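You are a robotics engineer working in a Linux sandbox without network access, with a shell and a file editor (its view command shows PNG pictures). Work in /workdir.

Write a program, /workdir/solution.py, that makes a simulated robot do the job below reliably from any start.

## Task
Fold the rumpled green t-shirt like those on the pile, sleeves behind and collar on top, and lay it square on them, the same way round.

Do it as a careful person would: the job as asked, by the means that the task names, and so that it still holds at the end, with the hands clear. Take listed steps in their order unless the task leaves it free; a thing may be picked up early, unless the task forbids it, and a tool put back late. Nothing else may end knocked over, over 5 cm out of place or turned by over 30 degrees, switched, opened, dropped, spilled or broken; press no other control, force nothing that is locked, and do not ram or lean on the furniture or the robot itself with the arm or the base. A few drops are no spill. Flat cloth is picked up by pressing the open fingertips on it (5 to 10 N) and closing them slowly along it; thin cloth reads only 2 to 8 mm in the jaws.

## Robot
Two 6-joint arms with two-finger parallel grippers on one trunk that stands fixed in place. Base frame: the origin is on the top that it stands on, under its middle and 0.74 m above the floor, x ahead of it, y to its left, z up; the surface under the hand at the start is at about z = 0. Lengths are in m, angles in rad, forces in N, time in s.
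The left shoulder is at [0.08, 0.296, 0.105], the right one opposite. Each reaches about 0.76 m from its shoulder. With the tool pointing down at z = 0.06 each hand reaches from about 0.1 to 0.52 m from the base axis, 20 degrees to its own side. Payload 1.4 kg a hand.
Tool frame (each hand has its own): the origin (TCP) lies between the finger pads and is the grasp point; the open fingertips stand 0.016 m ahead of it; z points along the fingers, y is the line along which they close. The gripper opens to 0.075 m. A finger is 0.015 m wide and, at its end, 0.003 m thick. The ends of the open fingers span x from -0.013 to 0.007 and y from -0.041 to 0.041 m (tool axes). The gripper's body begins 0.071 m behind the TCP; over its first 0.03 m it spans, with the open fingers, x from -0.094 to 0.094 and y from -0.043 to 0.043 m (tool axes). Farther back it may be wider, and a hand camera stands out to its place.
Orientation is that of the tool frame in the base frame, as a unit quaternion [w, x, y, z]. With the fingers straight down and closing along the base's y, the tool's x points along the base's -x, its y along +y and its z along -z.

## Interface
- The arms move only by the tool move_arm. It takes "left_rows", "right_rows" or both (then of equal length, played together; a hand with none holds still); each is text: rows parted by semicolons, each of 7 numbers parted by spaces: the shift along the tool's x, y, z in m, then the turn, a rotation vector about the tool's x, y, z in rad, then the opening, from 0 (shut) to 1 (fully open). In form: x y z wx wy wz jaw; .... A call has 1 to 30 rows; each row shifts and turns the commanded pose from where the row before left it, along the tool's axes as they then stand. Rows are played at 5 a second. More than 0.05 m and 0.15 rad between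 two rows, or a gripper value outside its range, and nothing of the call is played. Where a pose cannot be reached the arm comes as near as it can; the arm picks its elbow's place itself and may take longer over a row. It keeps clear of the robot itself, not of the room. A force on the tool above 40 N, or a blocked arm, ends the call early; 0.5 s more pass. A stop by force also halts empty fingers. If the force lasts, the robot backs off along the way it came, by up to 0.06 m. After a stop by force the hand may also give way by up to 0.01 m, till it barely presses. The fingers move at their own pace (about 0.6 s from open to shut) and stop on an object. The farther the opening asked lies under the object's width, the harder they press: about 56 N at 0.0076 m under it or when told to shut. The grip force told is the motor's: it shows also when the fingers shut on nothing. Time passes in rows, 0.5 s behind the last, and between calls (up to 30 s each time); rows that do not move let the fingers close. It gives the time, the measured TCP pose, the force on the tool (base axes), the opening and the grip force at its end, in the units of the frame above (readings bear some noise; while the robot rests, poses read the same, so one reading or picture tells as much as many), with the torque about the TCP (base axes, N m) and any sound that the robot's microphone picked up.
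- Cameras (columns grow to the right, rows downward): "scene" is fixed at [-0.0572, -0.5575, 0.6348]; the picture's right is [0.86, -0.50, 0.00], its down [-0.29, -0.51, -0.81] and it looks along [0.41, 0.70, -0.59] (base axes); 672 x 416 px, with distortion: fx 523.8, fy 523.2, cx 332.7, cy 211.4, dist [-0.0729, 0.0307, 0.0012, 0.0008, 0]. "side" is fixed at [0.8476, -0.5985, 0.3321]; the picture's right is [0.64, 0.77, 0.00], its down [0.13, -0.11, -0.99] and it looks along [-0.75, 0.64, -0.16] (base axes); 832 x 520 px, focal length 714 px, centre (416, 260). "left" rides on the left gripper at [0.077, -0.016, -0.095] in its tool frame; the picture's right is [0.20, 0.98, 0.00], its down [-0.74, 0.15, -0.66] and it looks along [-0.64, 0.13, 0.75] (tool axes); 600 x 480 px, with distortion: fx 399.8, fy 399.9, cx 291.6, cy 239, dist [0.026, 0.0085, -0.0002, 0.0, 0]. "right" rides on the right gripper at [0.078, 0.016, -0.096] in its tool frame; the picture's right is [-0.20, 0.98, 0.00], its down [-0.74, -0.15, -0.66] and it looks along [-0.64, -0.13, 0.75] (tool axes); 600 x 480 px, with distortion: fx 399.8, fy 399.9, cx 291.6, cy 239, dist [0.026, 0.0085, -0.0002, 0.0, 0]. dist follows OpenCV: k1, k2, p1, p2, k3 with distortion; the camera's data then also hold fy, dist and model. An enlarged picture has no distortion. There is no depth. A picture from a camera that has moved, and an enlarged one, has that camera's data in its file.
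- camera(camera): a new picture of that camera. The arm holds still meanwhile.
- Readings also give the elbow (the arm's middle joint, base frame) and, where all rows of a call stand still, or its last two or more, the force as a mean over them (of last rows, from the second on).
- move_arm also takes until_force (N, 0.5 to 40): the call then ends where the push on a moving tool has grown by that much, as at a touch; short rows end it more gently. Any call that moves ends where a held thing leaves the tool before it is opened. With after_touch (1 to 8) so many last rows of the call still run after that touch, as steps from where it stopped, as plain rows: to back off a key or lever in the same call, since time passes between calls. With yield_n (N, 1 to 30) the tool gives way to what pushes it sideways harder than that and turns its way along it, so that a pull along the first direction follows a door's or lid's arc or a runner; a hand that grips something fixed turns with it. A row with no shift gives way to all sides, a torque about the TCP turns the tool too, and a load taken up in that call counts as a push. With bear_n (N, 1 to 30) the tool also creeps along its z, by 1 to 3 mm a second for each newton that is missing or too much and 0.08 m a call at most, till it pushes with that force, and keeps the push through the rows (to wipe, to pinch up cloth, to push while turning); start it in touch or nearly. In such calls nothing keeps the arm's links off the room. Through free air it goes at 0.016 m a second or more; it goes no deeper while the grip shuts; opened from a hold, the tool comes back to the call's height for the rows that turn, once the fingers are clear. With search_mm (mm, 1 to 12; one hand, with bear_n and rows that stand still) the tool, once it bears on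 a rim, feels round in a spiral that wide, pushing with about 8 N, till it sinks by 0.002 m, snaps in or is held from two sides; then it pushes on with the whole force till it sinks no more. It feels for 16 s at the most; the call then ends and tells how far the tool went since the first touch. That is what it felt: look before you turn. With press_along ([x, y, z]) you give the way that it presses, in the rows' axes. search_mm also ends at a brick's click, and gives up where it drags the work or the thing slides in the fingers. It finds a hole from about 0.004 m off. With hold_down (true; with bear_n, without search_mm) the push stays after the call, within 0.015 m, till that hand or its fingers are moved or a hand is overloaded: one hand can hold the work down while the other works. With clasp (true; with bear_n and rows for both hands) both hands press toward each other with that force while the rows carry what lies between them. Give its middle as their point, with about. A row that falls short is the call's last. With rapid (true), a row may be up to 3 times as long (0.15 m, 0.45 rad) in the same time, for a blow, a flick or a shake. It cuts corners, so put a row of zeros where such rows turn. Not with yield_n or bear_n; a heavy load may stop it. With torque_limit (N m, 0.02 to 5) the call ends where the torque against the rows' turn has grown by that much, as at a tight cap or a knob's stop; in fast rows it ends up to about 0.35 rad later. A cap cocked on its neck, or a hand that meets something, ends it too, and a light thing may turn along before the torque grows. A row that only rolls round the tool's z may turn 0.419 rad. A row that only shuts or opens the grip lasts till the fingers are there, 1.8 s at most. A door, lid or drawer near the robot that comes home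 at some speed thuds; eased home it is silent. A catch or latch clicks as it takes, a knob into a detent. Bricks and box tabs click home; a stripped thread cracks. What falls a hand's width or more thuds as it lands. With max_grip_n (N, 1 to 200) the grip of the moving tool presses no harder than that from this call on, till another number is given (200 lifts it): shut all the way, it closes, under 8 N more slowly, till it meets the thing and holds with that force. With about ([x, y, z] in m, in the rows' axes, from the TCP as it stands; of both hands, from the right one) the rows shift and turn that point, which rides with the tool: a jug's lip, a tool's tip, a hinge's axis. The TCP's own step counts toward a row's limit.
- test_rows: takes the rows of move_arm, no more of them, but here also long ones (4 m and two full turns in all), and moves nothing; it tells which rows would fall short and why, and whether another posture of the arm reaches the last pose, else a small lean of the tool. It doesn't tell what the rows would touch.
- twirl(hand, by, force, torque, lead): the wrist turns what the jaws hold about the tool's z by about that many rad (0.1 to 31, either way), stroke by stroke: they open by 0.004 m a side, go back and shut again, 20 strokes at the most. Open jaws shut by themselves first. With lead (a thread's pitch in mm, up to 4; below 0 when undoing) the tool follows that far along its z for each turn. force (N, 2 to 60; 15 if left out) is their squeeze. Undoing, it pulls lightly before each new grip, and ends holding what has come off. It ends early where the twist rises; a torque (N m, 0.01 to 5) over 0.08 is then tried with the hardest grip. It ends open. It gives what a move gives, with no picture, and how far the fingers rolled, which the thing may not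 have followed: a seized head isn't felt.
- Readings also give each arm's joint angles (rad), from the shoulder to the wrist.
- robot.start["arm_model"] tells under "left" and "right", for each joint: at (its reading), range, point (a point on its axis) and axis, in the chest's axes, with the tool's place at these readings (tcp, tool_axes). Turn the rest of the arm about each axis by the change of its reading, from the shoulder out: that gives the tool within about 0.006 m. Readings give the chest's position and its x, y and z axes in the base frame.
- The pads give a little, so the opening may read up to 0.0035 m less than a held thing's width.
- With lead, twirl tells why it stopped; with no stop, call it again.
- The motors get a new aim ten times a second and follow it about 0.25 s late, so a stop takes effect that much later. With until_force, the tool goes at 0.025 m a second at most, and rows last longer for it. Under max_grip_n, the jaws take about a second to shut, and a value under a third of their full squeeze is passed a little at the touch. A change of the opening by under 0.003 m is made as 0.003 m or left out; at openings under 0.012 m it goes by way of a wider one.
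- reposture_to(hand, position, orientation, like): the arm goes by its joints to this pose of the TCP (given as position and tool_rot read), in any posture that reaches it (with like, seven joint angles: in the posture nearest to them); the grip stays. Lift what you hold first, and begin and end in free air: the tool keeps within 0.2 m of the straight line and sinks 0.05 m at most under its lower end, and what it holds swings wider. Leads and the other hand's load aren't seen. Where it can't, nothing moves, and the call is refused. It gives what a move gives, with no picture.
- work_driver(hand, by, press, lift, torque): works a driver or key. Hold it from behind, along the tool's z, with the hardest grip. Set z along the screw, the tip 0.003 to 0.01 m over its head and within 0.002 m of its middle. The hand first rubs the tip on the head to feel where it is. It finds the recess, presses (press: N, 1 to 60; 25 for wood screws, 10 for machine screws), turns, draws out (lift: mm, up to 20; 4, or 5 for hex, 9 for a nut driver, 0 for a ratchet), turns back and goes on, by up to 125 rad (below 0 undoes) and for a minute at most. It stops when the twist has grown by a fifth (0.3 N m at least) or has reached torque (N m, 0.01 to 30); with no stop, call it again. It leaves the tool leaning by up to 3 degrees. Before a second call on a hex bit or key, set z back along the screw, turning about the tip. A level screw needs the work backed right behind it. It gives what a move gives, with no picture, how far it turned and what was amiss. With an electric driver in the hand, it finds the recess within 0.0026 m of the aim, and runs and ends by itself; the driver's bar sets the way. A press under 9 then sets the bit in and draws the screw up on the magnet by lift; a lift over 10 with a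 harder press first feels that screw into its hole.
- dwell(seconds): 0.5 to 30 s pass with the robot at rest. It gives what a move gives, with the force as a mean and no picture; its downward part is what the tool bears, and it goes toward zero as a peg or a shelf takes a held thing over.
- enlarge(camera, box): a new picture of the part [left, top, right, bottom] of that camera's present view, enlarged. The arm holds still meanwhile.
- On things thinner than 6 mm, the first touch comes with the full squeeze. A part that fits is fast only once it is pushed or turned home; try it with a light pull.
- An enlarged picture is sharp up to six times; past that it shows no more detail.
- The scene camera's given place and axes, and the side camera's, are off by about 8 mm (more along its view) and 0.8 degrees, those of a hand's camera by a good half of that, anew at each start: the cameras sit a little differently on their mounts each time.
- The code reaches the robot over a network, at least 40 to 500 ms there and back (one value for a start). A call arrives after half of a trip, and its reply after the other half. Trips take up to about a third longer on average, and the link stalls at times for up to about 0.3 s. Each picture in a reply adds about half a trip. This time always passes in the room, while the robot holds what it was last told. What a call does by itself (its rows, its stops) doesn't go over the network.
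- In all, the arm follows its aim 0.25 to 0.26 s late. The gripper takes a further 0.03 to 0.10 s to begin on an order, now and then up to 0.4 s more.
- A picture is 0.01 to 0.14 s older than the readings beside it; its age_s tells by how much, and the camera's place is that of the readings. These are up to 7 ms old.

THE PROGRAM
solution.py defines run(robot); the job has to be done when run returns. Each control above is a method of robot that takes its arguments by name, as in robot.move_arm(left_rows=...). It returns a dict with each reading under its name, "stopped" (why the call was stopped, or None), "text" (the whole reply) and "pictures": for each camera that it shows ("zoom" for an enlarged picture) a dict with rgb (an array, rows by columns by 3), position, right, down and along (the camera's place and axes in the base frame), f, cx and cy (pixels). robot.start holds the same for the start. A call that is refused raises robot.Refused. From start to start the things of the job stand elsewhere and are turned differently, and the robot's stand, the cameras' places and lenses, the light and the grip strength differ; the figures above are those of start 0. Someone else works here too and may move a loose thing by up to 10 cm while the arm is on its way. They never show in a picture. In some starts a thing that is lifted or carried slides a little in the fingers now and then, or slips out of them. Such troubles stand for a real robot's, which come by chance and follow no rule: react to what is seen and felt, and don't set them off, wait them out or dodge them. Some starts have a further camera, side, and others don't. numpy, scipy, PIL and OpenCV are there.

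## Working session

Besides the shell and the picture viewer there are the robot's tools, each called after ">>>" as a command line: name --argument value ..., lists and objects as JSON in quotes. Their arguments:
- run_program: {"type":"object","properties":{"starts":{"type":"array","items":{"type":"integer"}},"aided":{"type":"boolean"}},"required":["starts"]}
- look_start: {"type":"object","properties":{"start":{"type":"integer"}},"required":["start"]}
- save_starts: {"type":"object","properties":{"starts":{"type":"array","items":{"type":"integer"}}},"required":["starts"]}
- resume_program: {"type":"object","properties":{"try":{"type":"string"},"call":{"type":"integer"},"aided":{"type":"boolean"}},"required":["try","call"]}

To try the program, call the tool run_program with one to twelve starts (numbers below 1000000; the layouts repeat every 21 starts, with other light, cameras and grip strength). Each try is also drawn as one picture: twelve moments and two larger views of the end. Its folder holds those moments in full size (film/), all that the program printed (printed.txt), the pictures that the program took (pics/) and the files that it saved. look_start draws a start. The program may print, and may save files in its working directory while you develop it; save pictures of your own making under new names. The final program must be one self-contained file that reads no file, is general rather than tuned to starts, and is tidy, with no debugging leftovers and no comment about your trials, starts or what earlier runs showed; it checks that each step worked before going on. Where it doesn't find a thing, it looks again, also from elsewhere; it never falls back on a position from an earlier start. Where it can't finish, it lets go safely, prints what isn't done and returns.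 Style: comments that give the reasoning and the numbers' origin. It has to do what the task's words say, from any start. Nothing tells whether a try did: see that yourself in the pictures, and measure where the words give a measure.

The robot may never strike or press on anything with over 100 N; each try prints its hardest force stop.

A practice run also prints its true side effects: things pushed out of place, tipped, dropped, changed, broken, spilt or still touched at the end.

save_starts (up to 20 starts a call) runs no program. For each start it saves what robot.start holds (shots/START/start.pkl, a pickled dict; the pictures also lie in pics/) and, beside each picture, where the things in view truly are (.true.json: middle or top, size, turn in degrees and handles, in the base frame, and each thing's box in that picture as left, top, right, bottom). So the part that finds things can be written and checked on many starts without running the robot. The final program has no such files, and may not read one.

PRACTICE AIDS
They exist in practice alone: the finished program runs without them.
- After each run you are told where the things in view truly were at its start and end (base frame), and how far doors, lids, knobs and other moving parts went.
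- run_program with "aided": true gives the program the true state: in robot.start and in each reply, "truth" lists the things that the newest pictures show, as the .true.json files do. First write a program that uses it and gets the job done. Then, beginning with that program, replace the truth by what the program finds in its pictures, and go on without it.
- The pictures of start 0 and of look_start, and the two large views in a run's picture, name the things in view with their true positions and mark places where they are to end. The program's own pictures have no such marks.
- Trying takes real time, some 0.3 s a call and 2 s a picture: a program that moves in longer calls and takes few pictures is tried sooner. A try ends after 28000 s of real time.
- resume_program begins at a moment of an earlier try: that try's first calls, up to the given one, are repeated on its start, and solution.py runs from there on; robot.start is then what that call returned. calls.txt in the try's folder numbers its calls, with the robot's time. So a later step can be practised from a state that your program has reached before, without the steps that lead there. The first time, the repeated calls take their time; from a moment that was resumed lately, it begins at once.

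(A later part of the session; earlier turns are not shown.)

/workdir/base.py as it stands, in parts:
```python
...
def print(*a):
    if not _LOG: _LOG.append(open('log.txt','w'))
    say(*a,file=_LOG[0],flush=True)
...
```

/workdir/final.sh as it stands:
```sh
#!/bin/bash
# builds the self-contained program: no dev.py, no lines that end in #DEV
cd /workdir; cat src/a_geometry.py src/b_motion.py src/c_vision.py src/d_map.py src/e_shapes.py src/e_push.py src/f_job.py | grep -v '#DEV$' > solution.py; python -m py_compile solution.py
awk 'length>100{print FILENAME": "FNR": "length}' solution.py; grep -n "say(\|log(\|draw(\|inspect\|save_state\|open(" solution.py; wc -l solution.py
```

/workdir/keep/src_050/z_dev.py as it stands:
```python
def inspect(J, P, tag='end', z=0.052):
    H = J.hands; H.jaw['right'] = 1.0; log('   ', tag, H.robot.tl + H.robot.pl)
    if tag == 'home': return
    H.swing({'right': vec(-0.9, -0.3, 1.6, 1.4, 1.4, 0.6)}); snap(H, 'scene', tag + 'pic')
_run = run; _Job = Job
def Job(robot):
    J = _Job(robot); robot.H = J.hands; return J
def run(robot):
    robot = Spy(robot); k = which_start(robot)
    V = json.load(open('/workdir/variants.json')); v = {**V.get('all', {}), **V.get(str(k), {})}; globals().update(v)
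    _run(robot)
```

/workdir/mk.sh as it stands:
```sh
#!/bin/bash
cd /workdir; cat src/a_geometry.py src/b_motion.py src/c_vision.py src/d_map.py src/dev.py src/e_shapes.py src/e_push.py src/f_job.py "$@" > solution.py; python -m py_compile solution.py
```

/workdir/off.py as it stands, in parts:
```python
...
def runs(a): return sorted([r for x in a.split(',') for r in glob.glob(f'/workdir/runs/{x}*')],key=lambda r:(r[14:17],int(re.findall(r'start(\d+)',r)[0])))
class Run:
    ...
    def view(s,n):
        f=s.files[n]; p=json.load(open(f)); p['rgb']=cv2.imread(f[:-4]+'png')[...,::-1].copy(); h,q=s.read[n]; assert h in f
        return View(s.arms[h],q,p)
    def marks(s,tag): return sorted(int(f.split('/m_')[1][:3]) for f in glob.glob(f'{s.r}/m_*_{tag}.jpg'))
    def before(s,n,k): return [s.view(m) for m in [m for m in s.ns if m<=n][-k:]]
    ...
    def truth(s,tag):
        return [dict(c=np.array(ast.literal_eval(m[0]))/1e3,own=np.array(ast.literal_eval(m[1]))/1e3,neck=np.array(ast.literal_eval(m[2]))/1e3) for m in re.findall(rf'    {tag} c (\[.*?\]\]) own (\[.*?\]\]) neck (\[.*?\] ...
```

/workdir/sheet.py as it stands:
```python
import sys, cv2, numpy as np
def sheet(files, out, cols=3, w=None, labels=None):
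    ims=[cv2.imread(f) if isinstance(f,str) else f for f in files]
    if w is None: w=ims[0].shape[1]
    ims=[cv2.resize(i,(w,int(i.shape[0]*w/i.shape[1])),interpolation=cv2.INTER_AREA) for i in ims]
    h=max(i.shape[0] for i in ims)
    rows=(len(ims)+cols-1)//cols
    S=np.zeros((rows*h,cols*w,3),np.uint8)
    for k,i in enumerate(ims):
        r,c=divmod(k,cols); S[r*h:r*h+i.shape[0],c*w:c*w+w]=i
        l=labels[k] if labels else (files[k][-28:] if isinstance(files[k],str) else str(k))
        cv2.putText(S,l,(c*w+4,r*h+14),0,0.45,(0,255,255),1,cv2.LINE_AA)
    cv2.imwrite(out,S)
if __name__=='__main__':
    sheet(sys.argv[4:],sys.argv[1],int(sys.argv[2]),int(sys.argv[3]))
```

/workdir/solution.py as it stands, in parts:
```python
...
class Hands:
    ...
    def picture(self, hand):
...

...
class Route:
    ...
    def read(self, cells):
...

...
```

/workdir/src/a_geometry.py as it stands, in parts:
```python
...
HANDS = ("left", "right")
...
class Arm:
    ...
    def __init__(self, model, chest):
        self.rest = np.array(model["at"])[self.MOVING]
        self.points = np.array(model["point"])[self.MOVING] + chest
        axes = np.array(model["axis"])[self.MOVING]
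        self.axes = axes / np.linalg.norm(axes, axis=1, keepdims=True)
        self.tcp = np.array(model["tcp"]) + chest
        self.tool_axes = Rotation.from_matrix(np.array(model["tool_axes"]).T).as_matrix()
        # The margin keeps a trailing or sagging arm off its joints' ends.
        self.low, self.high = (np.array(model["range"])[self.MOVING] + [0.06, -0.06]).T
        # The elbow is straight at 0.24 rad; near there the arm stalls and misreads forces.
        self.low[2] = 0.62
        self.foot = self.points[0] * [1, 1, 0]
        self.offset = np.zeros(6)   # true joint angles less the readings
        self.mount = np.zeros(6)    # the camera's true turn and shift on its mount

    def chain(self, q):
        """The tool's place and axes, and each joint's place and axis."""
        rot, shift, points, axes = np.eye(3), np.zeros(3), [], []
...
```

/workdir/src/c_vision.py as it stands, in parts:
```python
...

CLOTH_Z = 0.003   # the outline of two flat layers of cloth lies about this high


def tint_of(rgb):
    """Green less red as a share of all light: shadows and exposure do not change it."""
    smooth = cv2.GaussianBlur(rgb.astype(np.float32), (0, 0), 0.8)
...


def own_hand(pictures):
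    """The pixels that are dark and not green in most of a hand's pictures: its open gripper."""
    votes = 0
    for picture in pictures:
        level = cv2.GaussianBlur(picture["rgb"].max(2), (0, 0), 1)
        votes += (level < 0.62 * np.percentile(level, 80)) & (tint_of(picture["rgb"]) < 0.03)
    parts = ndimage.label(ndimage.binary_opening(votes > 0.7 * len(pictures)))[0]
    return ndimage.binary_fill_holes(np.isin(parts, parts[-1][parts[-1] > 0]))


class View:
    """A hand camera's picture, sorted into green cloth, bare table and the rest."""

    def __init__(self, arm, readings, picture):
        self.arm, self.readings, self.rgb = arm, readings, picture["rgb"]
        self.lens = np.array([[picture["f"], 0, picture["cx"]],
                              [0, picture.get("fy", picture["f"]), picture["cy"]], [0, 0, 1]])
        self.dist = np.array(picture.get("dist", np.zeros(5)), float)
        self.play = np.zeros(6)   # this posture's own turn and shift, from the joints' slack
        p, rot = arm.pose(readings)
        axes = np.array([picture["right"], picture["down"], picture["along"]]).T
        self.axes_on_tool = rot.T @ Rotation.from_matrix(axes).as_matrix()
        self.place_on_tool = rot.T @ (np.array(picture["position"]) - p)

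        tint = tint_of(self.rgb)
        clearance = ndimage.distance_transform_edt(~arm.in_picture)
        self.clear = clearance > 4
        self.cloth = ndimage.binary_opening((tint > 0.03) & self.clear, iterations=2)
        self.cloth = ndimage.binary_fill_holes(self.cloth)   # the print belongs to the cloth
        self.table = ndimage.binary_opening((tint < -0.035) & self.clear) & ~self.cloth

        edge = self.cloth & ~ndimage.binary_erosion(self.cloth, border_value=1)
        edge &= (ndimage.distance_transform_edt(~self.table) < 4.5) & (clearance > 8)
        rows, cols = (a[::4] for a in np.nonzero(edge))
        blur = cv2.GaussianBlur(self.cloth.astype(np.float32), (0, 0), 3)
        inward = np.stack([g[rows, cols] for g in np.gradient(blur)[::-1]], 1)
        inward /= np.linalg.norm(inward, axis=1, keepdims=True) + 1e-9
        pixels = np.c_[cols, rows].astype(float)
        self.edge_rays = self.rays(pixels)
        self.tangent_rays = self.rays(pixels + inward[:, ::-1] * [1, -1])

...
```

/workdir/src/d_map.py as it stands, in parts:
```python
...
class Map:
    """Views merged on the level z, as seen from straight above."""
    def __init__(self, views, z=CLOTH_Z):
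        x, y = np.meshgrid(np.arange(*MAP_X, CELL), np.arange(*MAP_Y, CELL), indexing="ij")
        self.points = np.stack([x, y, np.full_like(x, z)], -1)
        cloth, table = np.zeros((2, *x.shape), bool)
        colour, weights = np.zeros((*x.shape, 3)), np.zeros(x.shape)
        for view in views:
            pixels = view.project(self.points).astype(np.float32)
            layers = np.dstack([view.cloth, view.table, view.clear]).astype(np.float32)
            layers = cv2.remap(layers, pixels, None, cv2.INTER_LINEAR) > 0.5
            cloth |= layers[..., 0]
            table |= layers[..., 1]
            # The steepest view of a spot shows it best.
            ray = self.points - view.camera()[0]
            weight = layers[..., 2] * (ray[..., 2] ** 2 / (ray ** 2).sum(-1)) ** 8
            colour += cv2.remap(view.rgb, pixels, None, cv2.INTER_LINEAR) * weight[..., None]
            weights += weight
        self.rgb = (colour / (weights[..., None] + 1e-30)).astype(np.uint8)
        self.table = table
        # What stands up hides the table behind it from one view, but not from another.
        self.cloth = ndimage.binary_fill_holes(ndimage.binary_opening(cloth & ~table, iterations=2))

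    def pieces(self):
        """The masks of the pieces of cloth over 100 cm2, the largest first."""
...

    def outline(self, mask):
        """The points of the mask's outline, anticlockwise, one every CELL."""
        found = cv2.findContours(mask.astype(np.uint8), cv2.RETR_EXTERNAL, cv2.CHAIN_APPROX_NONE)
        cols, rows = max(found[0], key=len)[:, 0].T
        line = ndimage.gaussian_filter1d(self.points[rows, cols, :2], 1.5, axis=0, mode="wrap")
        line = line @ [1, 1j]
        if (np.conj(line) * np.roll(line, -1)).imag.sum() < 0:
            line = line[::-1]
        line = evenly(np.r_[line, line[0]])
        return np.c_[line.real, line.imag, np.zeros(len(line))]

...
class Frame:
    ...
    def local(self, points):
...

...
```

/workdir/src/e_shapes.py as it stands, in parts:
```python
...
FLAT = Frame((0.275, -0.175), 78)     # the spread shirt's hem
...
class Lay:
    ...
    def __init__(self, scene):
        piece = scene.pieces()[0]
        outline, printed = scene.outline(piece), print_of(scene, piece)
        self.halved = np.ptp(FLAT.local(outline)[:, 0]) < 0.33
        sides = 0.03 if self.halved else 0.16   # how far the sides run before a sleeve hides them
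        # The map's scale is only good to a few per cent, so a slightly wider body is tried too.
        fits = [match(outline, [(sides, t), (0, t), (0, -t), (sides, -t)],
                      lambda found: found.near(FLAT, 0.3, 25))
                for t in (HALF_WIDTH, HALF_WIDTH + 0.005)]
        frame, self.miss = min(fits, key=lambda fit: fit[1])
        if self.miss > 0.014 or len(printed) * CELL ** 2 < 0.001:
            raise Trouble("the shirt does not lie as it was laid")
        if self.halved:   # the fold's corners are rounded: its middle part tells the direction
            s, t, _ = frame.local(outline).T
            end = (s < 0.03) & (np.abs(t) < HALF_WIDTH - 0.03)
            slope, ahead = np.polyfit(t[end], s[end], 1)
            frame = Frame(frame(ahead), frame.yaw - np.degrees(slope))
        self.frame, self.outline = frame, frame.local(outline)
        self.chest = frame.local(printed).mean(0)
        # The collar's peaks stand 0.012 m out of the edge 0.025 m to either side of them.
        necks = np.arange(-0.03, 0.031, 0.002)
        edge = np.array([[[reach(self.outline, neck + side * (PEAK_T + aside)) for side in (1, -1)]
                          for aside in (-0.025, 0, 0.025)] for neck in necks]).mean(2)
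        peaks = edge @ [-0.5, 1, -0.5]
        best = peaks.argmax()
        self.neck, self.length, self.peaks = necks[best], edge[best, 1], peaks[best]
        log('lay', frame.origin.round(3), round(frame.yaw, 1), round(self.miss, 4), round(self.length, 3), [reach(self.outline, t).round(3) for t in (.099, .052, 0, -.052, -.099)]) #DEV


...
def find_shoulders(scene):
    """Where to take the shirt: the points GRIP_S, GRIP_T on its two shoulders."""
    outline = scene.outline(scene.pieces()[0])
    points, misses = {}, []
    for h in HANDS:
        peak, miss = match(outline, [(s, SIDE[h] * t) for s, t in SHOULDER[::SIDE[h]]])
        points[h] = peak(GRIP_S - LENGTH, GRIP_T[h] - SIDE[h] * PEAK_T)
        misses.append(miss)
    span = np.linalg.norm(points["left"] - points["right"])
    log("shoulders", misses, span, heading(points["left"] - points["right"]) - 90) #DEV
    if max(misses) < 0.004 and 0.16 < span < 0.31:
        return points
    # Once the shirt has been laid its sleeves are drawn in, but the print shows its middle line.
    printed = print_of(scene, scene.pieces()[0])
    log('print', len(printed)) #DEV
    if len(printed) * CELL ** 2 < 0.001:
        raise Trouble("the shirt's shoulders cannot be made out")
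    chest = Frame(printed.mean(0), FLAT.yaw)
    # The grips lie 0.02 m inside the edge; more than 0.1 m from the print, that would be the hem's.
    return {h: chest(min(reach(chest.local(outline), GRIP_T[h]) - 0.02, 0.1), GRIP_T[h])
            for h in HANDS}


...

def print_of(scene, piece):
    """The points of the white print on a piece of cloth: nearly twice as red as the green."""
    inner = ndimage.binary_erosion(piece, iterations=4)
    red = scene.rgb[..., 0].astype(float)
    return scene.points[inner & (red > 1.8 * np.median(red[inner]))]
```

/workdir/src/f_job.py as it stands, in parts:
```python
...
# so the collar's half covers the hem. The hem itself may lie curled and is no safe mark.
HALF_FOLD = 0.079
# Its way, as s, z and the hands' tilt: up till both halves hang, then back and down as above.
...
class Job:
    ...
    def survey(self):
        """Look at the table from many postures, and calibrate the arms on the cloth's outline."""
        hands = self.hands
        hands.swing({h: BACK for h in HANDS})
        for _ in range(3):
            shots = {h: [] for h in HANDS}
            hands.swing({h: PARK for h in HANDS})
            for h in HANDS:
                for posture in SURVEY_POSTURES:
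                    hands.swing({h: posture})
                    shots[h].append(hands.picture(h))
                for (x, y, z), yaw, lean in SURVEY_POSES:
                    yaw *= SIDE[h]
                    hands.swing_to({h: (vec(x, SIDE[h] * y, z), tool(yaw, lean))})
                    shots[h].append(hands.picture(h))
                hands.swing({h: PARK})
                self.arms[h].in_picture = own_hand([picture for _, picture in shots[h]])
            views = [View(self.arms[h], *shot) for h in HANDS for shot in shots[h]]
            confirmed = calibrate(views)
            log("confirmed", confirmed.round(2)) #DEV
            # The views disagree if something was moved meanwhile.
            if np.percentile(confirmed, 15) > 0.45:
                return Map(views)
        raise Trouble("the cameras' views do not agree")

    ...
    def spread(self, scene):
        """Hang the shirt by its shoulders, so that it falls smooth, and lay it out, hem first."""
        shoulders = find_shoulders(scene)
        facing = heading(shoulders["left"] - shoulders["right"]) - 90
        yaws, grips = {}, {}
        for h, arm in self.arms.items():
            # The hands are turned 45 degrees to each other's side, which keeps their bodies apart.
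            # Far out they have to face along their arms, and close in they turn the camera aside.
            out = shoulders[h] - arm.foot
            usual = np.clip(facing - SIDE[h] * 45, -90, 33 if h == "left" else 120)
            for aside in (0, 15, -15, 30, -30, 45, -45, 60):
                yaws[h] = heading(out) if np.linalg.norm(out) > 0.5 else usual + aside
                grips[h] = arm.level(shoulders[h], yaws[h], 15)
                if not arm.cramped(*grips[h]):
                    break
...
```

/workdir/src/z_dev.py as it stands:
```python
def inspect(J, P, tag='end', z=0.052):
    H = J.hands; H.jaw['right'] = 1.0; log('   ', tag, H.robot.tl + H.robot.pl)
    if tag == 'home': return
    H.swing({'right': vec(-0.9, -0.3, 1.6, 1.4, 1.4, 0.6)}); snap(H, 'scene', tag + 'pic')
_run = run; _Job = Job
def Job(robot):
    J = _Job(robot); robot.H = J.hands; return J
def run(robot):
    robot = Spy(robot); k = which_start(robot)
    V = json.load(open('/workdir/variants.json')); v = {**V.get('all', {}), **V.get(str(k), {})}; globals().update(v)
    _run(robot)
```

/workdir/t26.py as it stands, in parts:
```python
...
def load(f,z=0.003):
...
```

```bash
cd /workdir && python - <<'E'
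def rep(a,b):
    global s
    assert s.count(a)==1,(a,s.count(a)); s=s.replace(a,b)
p='src/c_vision.py'; s=open(p).read()
a=s.index('def own_hand'); b=s.index('class View')
s=s[:a]+'''def own_hand(pictures):
    """The open gripper in a hand's pictures: its pixels, and its tint.

    It is what stays dark and not green. Since it is grey, its tint is the camera's colour cast.
    """
    levels = np.array([cv2.GaussianBlur(picture["rgb"].max(2), (0, 0), 1) for picture in pictures])
    tints = np.array([tint_of(picture["rgb"]) for picture in pictures])
    dark = levels < 0.62 * np.percentile(levels, 80, axis=(1, 2), keepdims=True)
    cast = np.median(tints[:, dark.all(0)])
    mostly = (dark & (tints - cast < GREEN)).mean(0) > 0.7
    parts = ndimage.label(ndimage.binary_opening(mostly))[0]
    return ndimage.binary_fill_holes(np.isin(parts, parts[-1][parts[-1] > 0])), cast


'''+s[b:]
rep('''lies about this high
''','''lies about this high
# Without the camera's cast, the cloth's tint is 0.08 to 0.14 and the table's about -0.055.
GREEN, PINK = 0.05, -0.018
''')
rep("tint = tint_of(self.rgb)\n","tint = tint_of(self.rgb) - arm.cast\n")
rep("(tint > 0.03) & self.clear","(tint > GREEN) & self.clear")
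rep("(tint < -0.035) & self.clear","(tint < PINK) & self.clear")
open(p,'w').write(s)
p='src/f_job.py'; s=open(p).read()
rep('''            for h in HANDS:
                for posture in SURVEY''','''            for h, arm in self.arms.items():
                for posture in SURVEY''')
rep("self.arms[h].in_picture = own_hand([picture for _, picture in shots[h]])","arm.in_picture, arm.cast = own_hand([picture for _, picture in shots[h]])")
open(p,'w').write(s)
p='src/a_geometry.py'; s=open(p).read()
rep('''on its mount

''','''on its mount
        self.in_picture = self.cast = None   # the gripper's pixels and the camera's colour cast

''')
open(p,'w').write(s)
E
./final.sh; cat > t49.py <<'E'
import sys,glob,json,cv2,re,pickle,numpy as np
G={}; exec(open('solution.py').read(),G); globals().update({k:v for k,v in G.items() if not k.startswith('__')})
def pics(r,h): return [{'rgb':cv2.imread(f)[...,::-1].copy()} for f in [f for f in sorted(glob.glob(f'{r}/pics/*_{h}.png')) if '/000_' not in f][:7]]
REF=pickle.load(open('ref_mask.pkl','rb')); IN={h:ndimage.distance_transform_edt(REF[h])>25 for h in HANDS}
seen={}
for r in sorted(glob.glob('runs/0[45]*')): seen[int(re.findall(r'start(\d+)',r)[0])]=r
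rows=[]
for k,r in seen.items():
    for h in HANDS:
        P=pics(r,h)
        if len(P)<7: continue
        m,c=own_hand(P); per=[np.median(tint_of(p['rgb'])[IN[h]]) for p in P]
        hull=cv2.morphologyEx(m.astype(np.uint8),cv2.MORPH_CLOSE,np.ones((31,31)))
        per_len=sum(len(x) for x in cv2.findContours(m.astype(np.uint8),cv2.RETR_LIST,cv2.CHAIN_APPROX_NONE)[0])
        im=P[0]['rgb'][...,::-1].copy(); cv2.drawContours(im,cv2.findContours(m.astype(np.uint8),cv2.RETR_LIST,cv2.CHAIN_APPROX_NONE)[0],-1,(0,255,255),2)
        rows.append((int(hull.sum()-m.sum()),c-np.median(per),np.ptp(per),k,h,im))
rows.sort(key=lambda x:-x[0]); print([x[0] for x in rows[::6]]); print(np.abs([x[1] for x in rows]).max(),max(x[2] for x in rows))
from sheet import sheet
sheet([x[5] for x in rows[:10]],'v/a.png',5,360,[f'{x[3]} {x[4]} {x[0]}' for x in rows[:10]])
E
python t49.py
```

```text
1309 solution.py
[1117, 842, 728, 701, 621, 555, 500, 455, 398, 371, 356, 344, 318, 293, 248]
0.0064036697 0.024918169
```

View /workdir/v/a.png

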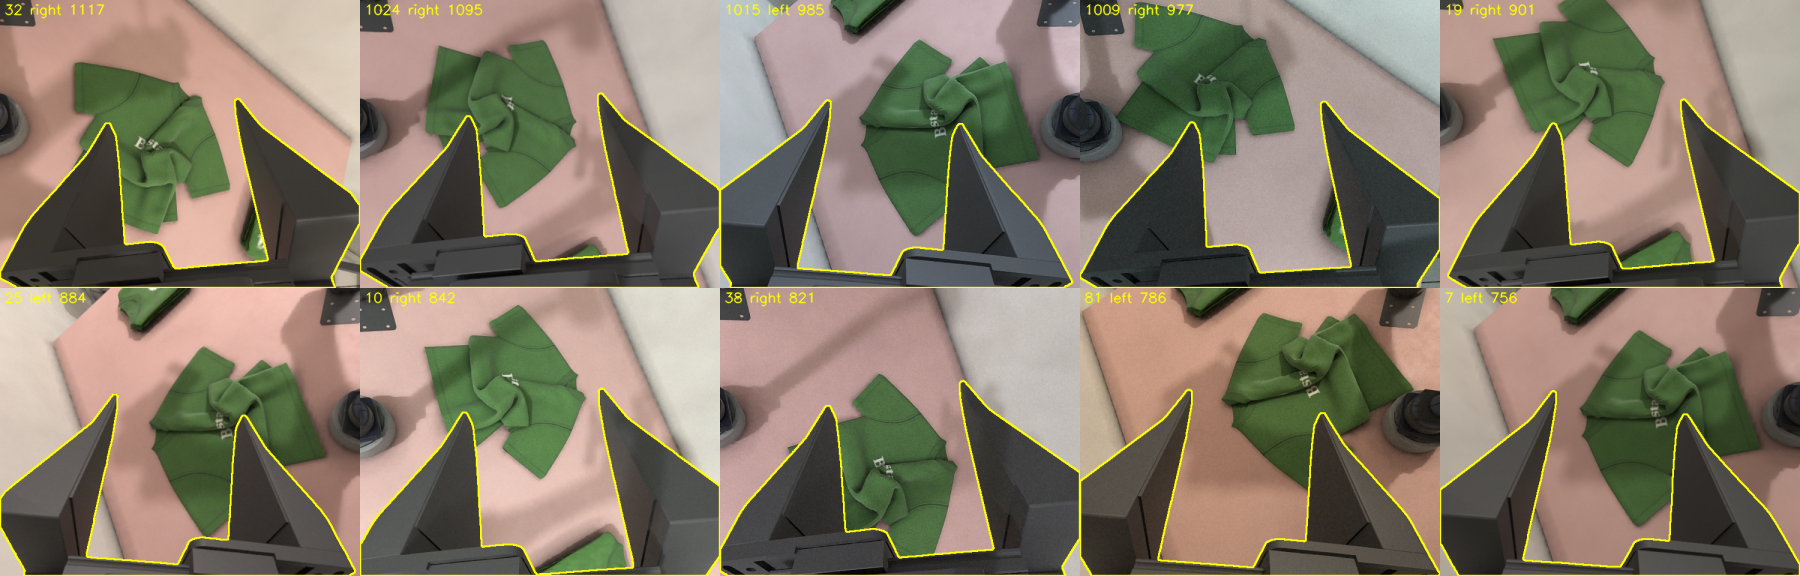

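>>> save_starts --starts '[2021,2022,2023,2024,2025,2026,2027,2028,2029,2030,2031,2032,2033,2034,2035,2036,2037,2038,2039,2040]'

```text
shots/2021: start.pkl, pics/000_scene.true.json, pics/000_right.true.json, pics/000_left.true.json, pics/000_side.true.json
shots/2022: start.pkl, pics/000_scene.true.json, pics/000_right.true.json, pics/000_left.true.json, pics/000_side.true.json
shots/2023: start.pkl, pics/000_scene.true.json, pics/000_right.true.json, pics/000_left.true.json, pics/000_side.true.json
shots/2024: start.pkl, pics/000_scene.true.json, pics/000_right.true.json, pics/000_left.true.json, pics/000_side.true.json
shots/2025: start.pkl, pics/000_scene.true.json, pics/000_right.true.json, pics/000_left.true.json, pics/000_side.true.json
shots/2026: start.pkl, pics/000_scene.true.json, pics/000_right.true.json, pics/000_left.true.json, pics/000_side.true.json
shots/2027: start.pkl, pics/000_scene.true.json, pics/000_right.true.json, pics/000_left.true.json, pics/000_side.true.json
shots/2028: start.pkl, pics/000_scene.true.json, pics/000_right.true.json, pics/000_left.true.json, pics/000_side.true.json
shots/2029: start.pkl, pics/000_scene.true.json, pics/000_right.true.json, pics/000_left.true.json, pics/000_side.true.json
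shots/2030: start.pkl, pics/000_scene.true.json, pics/000_right.true.json, pics/000_left.true.json, pics/000_side.true.json
shots/2031: start.pkl, pics/000_scene.true.json, pics/000_right.true.json, pics/000_left.true.json, pics/000_side.true.json
shots/2032: start.pkl, pics/000_scene.true.json, pics/000_right.true.json, pics/000_left.true.json, pics/000_side.true.json
shots/2033: start.pkl, pics/000_scene.true.json, pics/000_right.true.json, pics/000_left.true.json, pics/000_side.true.json
shots/2034: start.pkl, pics/000_scene.true.json, pics/000_right.true.json, pics/000_left.true.json, pics/000_side.true.json
shots/2035: start.pkl, pics/000_scene.true.json, pics/000_right.true.json, pics/000_left.true.json, pics/000_side.true.json
shots/2036: start.pkl, pics/000_scene.true.json, pics/000_right.true.json, pics/000_left.true.json, pics/000_side.true.json
shots/2037: start.pkl, pics/000_scene.true.json, pics/000_right.true.json, pics/000_left.true.json, pics/000_side.true.json
shots/2038: start.pkl, pics/000_scene.true.json, pics/000_right.true.json, pics/000_left.true.json, pics/000_side.true.json
shots/2039: start.pkl, pics/000_scene.true.json, pics/000_right.true.json, pics/000_left.true.json, pics/000_side.true.json
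shots/2040: start.pkl, pics/000_scene.true.json, pics/000_right.true.json, pics/000_left.true.json, pics/000_side.true.json
```

>>> save_starts --starts '[2041,2042,2043,2044,2045,2046,2047,2048,2049,2050,2051,2052,2053,2054,2055,2056,2057,2058,2059,2060]'

```text
shots/2041: start.pkl, pics/000_scene.true.json, pics/000_right.true.json, pics/000_left.true.json, pics/000_side.true.json
shots/2042: start.pkl, pics/000_scene.true.json, pics/000_right.true.json, pics/000_left.true.json, pics/000_side.true.json
shots/2043: start.pkl, pics/000_scene.true.json, pics/000_right.true.json, pics/000_left.true.json, pics/000_side.true.json
shots/2044: start.pkl, pics/000_scene.true.json, pics/000_right.true.json, pics/000_left.true.json, pics/000_side.true.json
shots/2045: start.pkl, pics/000_scene.true.json, pics/000_right.true.json, pics/000_left.true.json, pics/000_side.true.json
shots/2046: start.pkl, pics/000_scene.true.json, pics/000_right.true.json, pics/000_left.true.json, pics/000_side.true.json
shots/2047: start.pkl, pics/000_scene.true.json, pics/000_right.true.json, pics/000_left.true.json, pics/000_side.true.json
shots/2048: start.pkl, pics/000_scene.true.json, pics/000_right.true.json, pics/000_left.true.json, pics/000_side.true.json
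shots/2049: start.pkl, pics/000_scene.true.json, pics/000_right.true.json, pics/000_left.true.json, pics/000_side.true.json
shots/2050: start.pkl, pics/000_scene.true.json, pics/000_right.true.json, pics/000_left.true.json, pics/000_side.true.json
shots/2051: start.pkl, pics/000_scene.true.json, pics/000_right.true.json, pics/000_left.true.json, pics/000_side.true.json
shots/2052: start.pkl, pics/000_scene.true.json, pics/000_right.true.json, pics/000_left.true.json, pics/000_side.true.json
shots/2053: start.pkl, pics/000_scene.true.json, pics/000_right.true.json, pics/000_left.true.json, pics/000_side.true.json
shots/2054: start.pkl, pics/000_scene.true.json, pics/000_right.true.json, pics/000_left.true.json, pics/000_side.true.json
shots/2055: start.pkl, pics/000_scene.true.json, pics/000_right.true.json, pics/000_left.true.json, pics/000_side.true.json
shots/2056: start.pkl, pics/000_scene.true.json, pics/000_right.true.json, pics/000_left.true.json, pics/000_side.true.json
shots/2057: start.pkl, pics/000_scene.true.json, pics/000_right.true.json, pics/000_left.true.json, pics/000_side.true.json
shots/2058: start.pkl, pics/000_scene.true.json, pics/000_right.true.json, pics/000_left.true.json, pics/000_side.true.json
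shots/2059: start.pkl, pics/000_scene.true.json, pics/000_right.true.json, pics/000_left.true.json, pics/000_side.true.json
shots/2060: start.pkl, pics/000_scene.true.json, pics/000_right.true.json, pics/000_left.true.json, pics/000_side.true.json
```

>>> save_starts --starts '[2061,2062,2063,2064,2065,2066,2067,2068,2069,2070,2071,2072,2073,2074,2075,2076,2077,2078,2079,2080]'

```text
shots/2061: start.pkl, pics/000_scene.true.json, pics/000_right.true.json, pics/000_left.true.json, pics/000_side.true.json
shots/2062: start.pkl, pics/000_scene.true.json, pics/000_right.true.json, pics/000_left.true.json, pics/000_side.true.json
shots/2063: start.pkl, pics/000_scene.true.json, pics/000_right.true.json, pics/000_left.true.json, pics/000_side.true.json
shots/2064: start.pkl, pics/000_scene.true.json, pics/000_right.true.json, pics/000_left.true.json, pics/000_side.true.json
shots/2065: start.pkl, pics/000_scene.true.json, pics/000_right.true.json, pics/000_left.true.json, pics/000_side.true.json
shots/2066: start.pkl, pics/000_scene.true.json, pics/000_right.true.json, pics/000_left.true.json, pics/000_side.true.json
shots/2067: start.pkl, pics/000_scene.true.json, pics/000_right.true.json, pics/000_left.true.json, pics/000_side.true.json
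shots/2068: start.pkl, pics/000_scene.true.json, pics/000_right.true.json, pics/000_left.true.json, pics/000_side.true.json
shots/2069: start.pkl, pics/000_scene.true.json, pics/000_right.true.json, pics/000_left.true.json, pics/000_side.true.json
shots/2070: start.pkl, pics/000_scene.true.json, pics/000_right.true.json, pics/000_left.true.json, pics/000_side.true.json
shots/2071: start.pkl, pics/000_scene.true.json, pics/000_right.true.json, pics/000_left.true.json, pics/000_side.true.json
shots/2072: start.pkl, pics/000_scene.true.json, pics/000_right.true.json, pics/000_left.true.json, pics/000_side.true.json
shots/2073: start.pkl, pics/000_scene.true.json, pics/000_right.true.json, pics/000_left.true.json, pics/000_side.true.json
shots/2074: start.pkl, pics/000_scene.true.json, pics/000_right.true.json, pics/000_left.true.json, pics/000_side.true.json
shots/2075: start.pkl, pics/000_scene.true.json, pics/000_right.true.json, pics/000_left.true.json, pics/000_side.true.json
shots/2076: start.pkl, pics/000_scene.true.json, pics/000_right.true.json, pics/000_left.true.json, pics/000_side.true.json
shots/2077: start.pkl, pics/000_scene.true.json, pics/000_right.true.json, pics/000_left.true.json, pics/000_side.true.json
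shots/2078: start.pkl, pics/000_scene.true.json, pics/000_right.true.json, pics/000_left.true.json, pics/000_side.true.json
shots/2079: start.pkl, pics/000_scene.true.json, pics/000_right.true.json, pics/000_left.true.json, pics/000_side.true.json
shots/2080: start.pkl, pics/000_scene.true.json, pics/000_right.true.json, pics/000_left.true.json, pics/000_side.true.json
```

```bash
cd /workdir && cat > t50.py <<'E'
import sys,glob,json,cv2,re,pickle,numpy as np
G={}; exec(open('solution.py').read(),G); globals().update({k:v for k,v in G.items() if not k.startswith('__')})
REF=pickle.load(open('ref_mask.pkl','rb')); IN={h:ndimage.distance_transform_edt(REF[h])>25 for h in HANDS}; OUT={h:ndimage.distance_transform_edt(~REF[h])>25 for h in HANDS}
S=[]; geo=[]
for d in glob.glob('shots/*'):
    st=pickle.load(open(d+'/start.pkl','rb')); geo.append([*st['chest position'],*np.array(st['arm_model']['left']['point'][0]),*np.array(st['arm_model']['right']['point'][0]),*st['left_position'],*st['right_position'],st['left_finger_gap'],st['right_finger_gap'],st['pictures']['left']['f'],st['pictures']['left']['cy']])
    for h in HANDS:
        im=cv2.imread(f'{d}/pics/000_{h}.png')[...,::-1]; t=tint_of(im); c=np.median(t[IN[h]]); lv=im.max(2).astype(np.float32)
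        noise=1.48*np.median(np.abs(t-cv2.GaussianBlur(t,(0,0),3))[IN[h]]); g=cv2.GaussianBlur(lv,(0,0),0.5)
        sharp=np.percentile(np.hypot(*np.gradient(g)),99.7)/(np.percentile(lv,80)-np.median(lv[IN[h]]))
        S.append(dict(cast=c,bright=np.percentile(lv,80),ratio=np.percentile(lv[IN[h]],80)/np.percentile(lv,80),noise=noise,sharp=sharp,clip=(lv>252).mean(),blue=np.median((im[...,2]/(im[...,1]+1.))[IN[h]]),name=d[6:]+h[0],im=im[...,::-1]))
ims=[];lab=[]
for k in ('cast','bright','ratio','noise','sharp','clip','blue'):
    S.sort(key=lambda s:s[k]); print(k,[(s['name'],round(float(s[k]),3)) for s in S[:3]+[S[len(S)//2]]+S[-3:]])
    for s in ((S[0],S[-1]) if k in('cast','bright') else (S[0],) if k=='sharp' else (S[-1],)): ims.append(s['im']); lab.append(f"{s['name']} {k} {s[k]:.3f}")
geo=np.array(geo); print(geo.min(0).round(3)); print(geo.max(0).round(3))
from sheet import sheet
sheet(ims,'v/a.png',5,360,lab)
E
python t50.py
```

```text
cast [('2020r', -0.093), ('24l', -0.056), ('9r', -0.055), ('40r', -0.024), ('8r', 0.004), ('2041l', 0.005), ('2012l', 0.015)]
bright [('2023l', 148.0), ('27l', 153.0), ('2035r', 157.0), ('2029r', 197.0), ('2053r', 253.0), ('2026r', 255.0), ('2032r', 255.0)]
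ratio [('2055r', 0.262), ('2046r', 0.285), ('2050r', 0.288), ('2075r', 0.333), ('2023l', 0.405), ('37r', 0.411), ('2032r', 0.424)]
noise [('2032r', 0.001), ('2054l', 0.001), ('2045r', 0.001), ('39l', 0.003), ('2046l', 0.005), ('7r', 0.005), ('2067r', 0.006)]
sharp [('2026l', 0.205), ('25r', 0.221), ('2067l', 0.23), ('2020l', 0.322), ('2016l', 0.433), ('37r', 0.436), ('2028r', 0.441)]
clip [('2026l', 0.0), ('25r', 0.0), ('2067l', 0.0), ('10l', 0.0), ('2053r', 0.222), ('2026r', 0.364), ('2032r', 0.553)]
blue [('2020r', 0.808), ('2040r', 0.815), ('2040l', 0.817), ('2045l', 0.902), ('2028l', 0.984), ('23l', 1.0), ('2048l', 1.0)]
[-0.000e+00 -0.000e+00  1.050e-01  6.000e-02  3.000e-01 -4.100e-02
  6.000e-02 -3.000e-01 -4.100e-02  3.850e-01  2.150e-01  1.070e-01
  3.950e-01 -2.970e-01  1.200e-01  7.500e-02  7.500e-02  3.998e+02
  2.390e+02]
[ 0.000e+00  0.000e+00  1.050e-01  6.000e-02  3.000e-01 -4.100e-02
  6.000e-02 -3.000e-01 -4.100e-02  3.980e-01  2.960e-01  1.490e-01
  4.000e-01 -2.950e-01  1.280e-01  7.500e-02  7.500e-02  3.998e+02
  2.390e+02]
```

View /workdir/v/a.png

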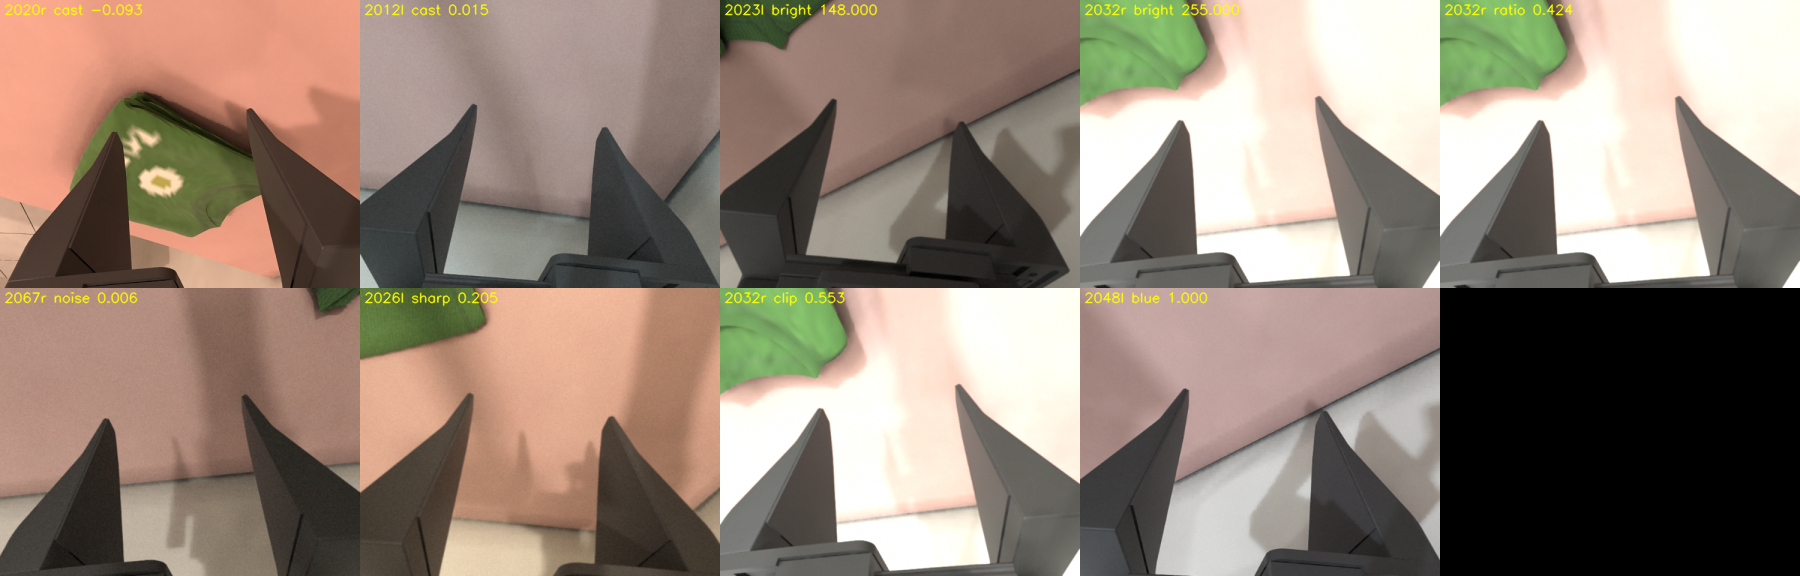

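```bash
cd /workdir && python - <<'E'
def rep(a,b):
    global s
    assert s.count(a)==1,(a,s.count(a)); s=s.replace(a,b)
p='src/c_vision.py'; s=open(p).read()
a=s.index("        tint = tint_of(self.rgb) - arm.cast"); b=s.index("        edge = self.cloth &")
s=s[:a]+'''        red = picture["rgb"][..., 0]
        glare = red > 248   # overexposed, the table and the print turn white; the green never does
        tint = np.where(glare, 0, tint_of(picture["rgb"]) - arm.cast)
        clearance = ndimage.distance_transform_edt(~arm.in_picture)
        self.clear = clearance > 4
        green = ndimage.binary_opening((tint > GREEN) & self.clear, iterations=2)
        self.cloth = ndimage.binary_fill_holes(green)   # the print belongs to the cloth
        # A pixel a third on the white print has a tint under 0.08; so have creases, but are dark.
        self.pale = (tint < 0.08) & (red > 1.4 * np.median(red[green] if green.any() else red))
        bare = ndimage.binary_opening(((tint < PINK) | glare) & self.clear) & ~self.cloth
        self.table = ndimage.binary_propagation(bare & ~glare, mask=bare)

'''+s[b:]
rep('''        self.arm, self.readings, self.rgb = arm, readings, picture["rgb"]
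''','''        self.arm, self.readings = arm, readings
        self.rgb = picture["rgb"] #DEV
''')
rep("sorted into green cloth, bare table and the rest.","sorted into green cloth, its pale print, bare table and the rest.")
open(p,'w').write(s)
p='src/d_map.py'; s=open(p).read()
rep('''        colour, weights = np.zeros((*x.shape, 3)), np.zeros(x.shape)
''','''        pale = np.zeros(x.shape)
        colour, weights = np.zeros((*x.shape, 3)), np.zeros(x.shape) #DEV
''')
rep('''np.dstack([view.cloth, view.table, view.clear]).astype(np.float32)
            layers = cv2.remap(layers, pixels, None, cv2.INTER_LINEAR) > 0.5
            cloth |= layers[..., 0]
            table |= layers[..., 1]
''','''np.dstack([view.cloth, view.table, view.clear, view.pale]).astype(np.float32)
            layers = cv2.remap(layers, pixels, None, cv2.INTER_LINEAR)
            cloth |= layers[..., 0] > 0.5
            table |= layers[..., 1] > 0.5
''')
rep('''            weight = layers[..., 2] * (ray[..., 2] ** 2 / (ray ** 2).sum(-1)) ** 8
            colour += cv2.remap(view.rgb, pixels, None, cv2.INTER_LINEAR) * weight[..., None]
            weights += weight
        self.rgb = (colour / (weights[..., None] + 1e-30)).astype(np.uint8)
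        self.table = table
''','''            weight = (layers[..., 2] > 0.5) * (ray[..., 2] ** 2 / (ray ** 2).sum(-1)) ** 8
            pale += weight * (layers[..., 3] - 0.4)
            colour += cv2.remap(view.rgb, pixels, None, cv2.INTER_LINEAR) * weight[..., None]; weights += weight #DEV
        self.rgb = (colour / (weights[..., None] + 1e-30)).astype(np.uint8) #DEV
        self.table, self.pale = table, pale > 0
''')
rep('''    def outline(self, mask):''','''    def print_on(self, mask):
        """The points of the white print on a piece of cloth, whose blurred rim is left out."""
        return self.points[ndimage.binary_erosion(mask, iterations=4) & self.pale]

    def outline(self, mask):''')
open(p,'w').write(s)
p='src/e_shapes.py'; s=open(p).read()
s=s[:s.index('\n\ndef print_of')]
rep("print_of(scene, piece)","scene.print_on(piece)")
rep("print_of(scene, scene.pieces()[0])","scene.print_on(scene.pieces()[0])")
open(p,'w').write(s)
p='src/f_job.py'; s=open(p).read()
s=s.replace("print_of(scene, piece)","scene.print_on(piece)")
open(p,'w').write(s)
E
./final.sh; ./mk.sh src/z_dev.py; cat > t51.py <<'E'
from off import *
def old(scene,piece):
    inner = ndimage.binary_erosion(piece, iterations=4); red = scene.rgb[..., 0].astype(float)
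    return scene.points[inner & (red > 1.8 * np.median(red[inner]))]
for r in runs(sys.argv[1]):
    R=Run(r)
    for h in HANDS:
        ns=[n for n in R.ns if R.read[n][0]==h][:7]; R.arms[h].in_picture,R.arms[h].cast=own_hand([{'rgb':cv2.imread(R.files[n][:-4]+'png')[...,::-1].copy()} for n in ns])
    out=[]
    for tag,k,z in (('spread',4,CLOTH_Z),('halve',4,CLOTH_Z),('pile',2,0.038),('stack',2,0.05)):
        sc=Map(R.before(R.marks(tag)[-1],k),z); pc=sc.pieces()[0] if k==4 else min(sc.pieces(),key=lambda m:abs(m.sum()*4e-6-0.04)); a,b=old(sc,pc),sc.print_on(pc)
        out.append(f"{tag} {len(a)} {len(b)} {(FLAT.local(b).mean(0)-FLAT.local(a).mean(0))[:2].round(4)*1e3}")
    print(R.name,*out)
E
python t51.py 050
```

```text
1309 solution.py
050_start0 spread 781 1103 [-5.  2.] halve 1067 1254 [-2.9 -0.3] pile 1018 1259 [-3.4  0.5] stack 974 1159 [-2.6  2.5]
050_start2 spread 858 1105 [-5.4  1.9] halve 1012 1238 [-4.2 -0.1] pile 1103 1247 [-0.3  2.3] stack 541 576 [-0.2 -0.1]
050_start3 spread 937 1174 [-4.2  0.5] halve 988 1238 [-4.8 -1.3] pile 978 1193 [-2.6  3.2] stack 992 1205 [-1.9  3.8]
050_start4 spread 722 1029 [-1.8  1.9] halve 1089 1262 [-3.2 -0.6] pile 1066 1244 [-2.9  0.2] stack 998 1219 [-3.1  2.1]
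050_start8 spread 812 1090 [-2.6  0.8] halve 1091 1296 [-3.2 -1.1] pile 1040 1255 [-3.4 -0.4] stack 996 1205 [-2.2  2.7]
050_start9 spread 948 1135 [-3.3 -0.9] halve 965 1174 [-4.  -0.5] pile 1165 1211 [1.1 1.3] stack 944 1135 [-0.9  3.5]
050_start10 spread 829 1083 [-5.4 -0.6] halve 910 1151 [-5.3 -0.6] pile 1022 1290 [-2.1  3.1] stack 526 562 [-0.  0.]
050_start11 spread 733 1033 [-0.9  1. ] halve 983 1154 [-3.4 -1.1] pile 1029 1206 [-2.8  0.1] stack 927 1077 [-2.2  1.9]
050_start13 spread 780 1080 [-1.3  0.9] halve 942 1208 [-5.6 -0.9] pile 1037 1262 [-3.   0.1] stack 951 1122 [-2.7  1.7]
050_start17 spread 936 1124 [-3.8 -0.2] halve 1009 1247 [-4.8 -0.5] pile 1197 1231 [1.5 0.7] stack 946 1123 [-1.9  2.5]
050_start18 spread 760 1151 [-4.   2.2] halve 1157 1430 [-2.8 -2.1] pile 1027 1296 [-3.5  0.6] stack 1029 1285 [-3.3  1.2]
050_start60 spread 847 1156 [-4.2  2.2] halve 1120 1397 [-2.7 -1.8] pile 1026 1301 [-3.4  0.5] stack 964 1243 [-4.2  1.1]
```

```bash
cd /workdir && sed -i 's/^HALF_FOLD = 0.079/HALF_FOLD = 0.0755/' src/f_job.py && sed -i 's/^                arm.in_picture, arm.cast = own_hand(.*$/&\n                log("cast", h, arm.cast, arm.in_picture.mean()) #DEV/' src/f_job.py && ./mk.sh src/z_dev.py; cat > top.py <<'E'
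"""top.py RUN: last overhead pictures of the right camera (works for final builds)"""
import sys,glob,re,cv2,numpy as np
from sheet import sheet
ims=[];lab=[]
for r in sorted([r for x in sys.argv[1].split(',') for r in glob.glob(f'runs/{x}*')],key=lambda r:(r[5:8],int(re.findall(r'start(\d+)',r)[0]))):
    f=sorted(glob.glob(r+'/pics/*_right.png'))[-2]; im=cv2.imread(f); ims.append(im[10:410,100:500]); lab.append(r[5:])
sheet(ims,'v/a.png',6,330,lab)
E
cat > end.py <<'E'
"""end.py FILE-less: parse 'truly' lines stored per run (truth.txt) if there"""
E
rm end.py; python top.py 051; ls runs/051_start1013; cat runs/051_start1013/printed.txt
```

```text
calls.txt
film
film.png
pics
printed.txt
solution.py
```

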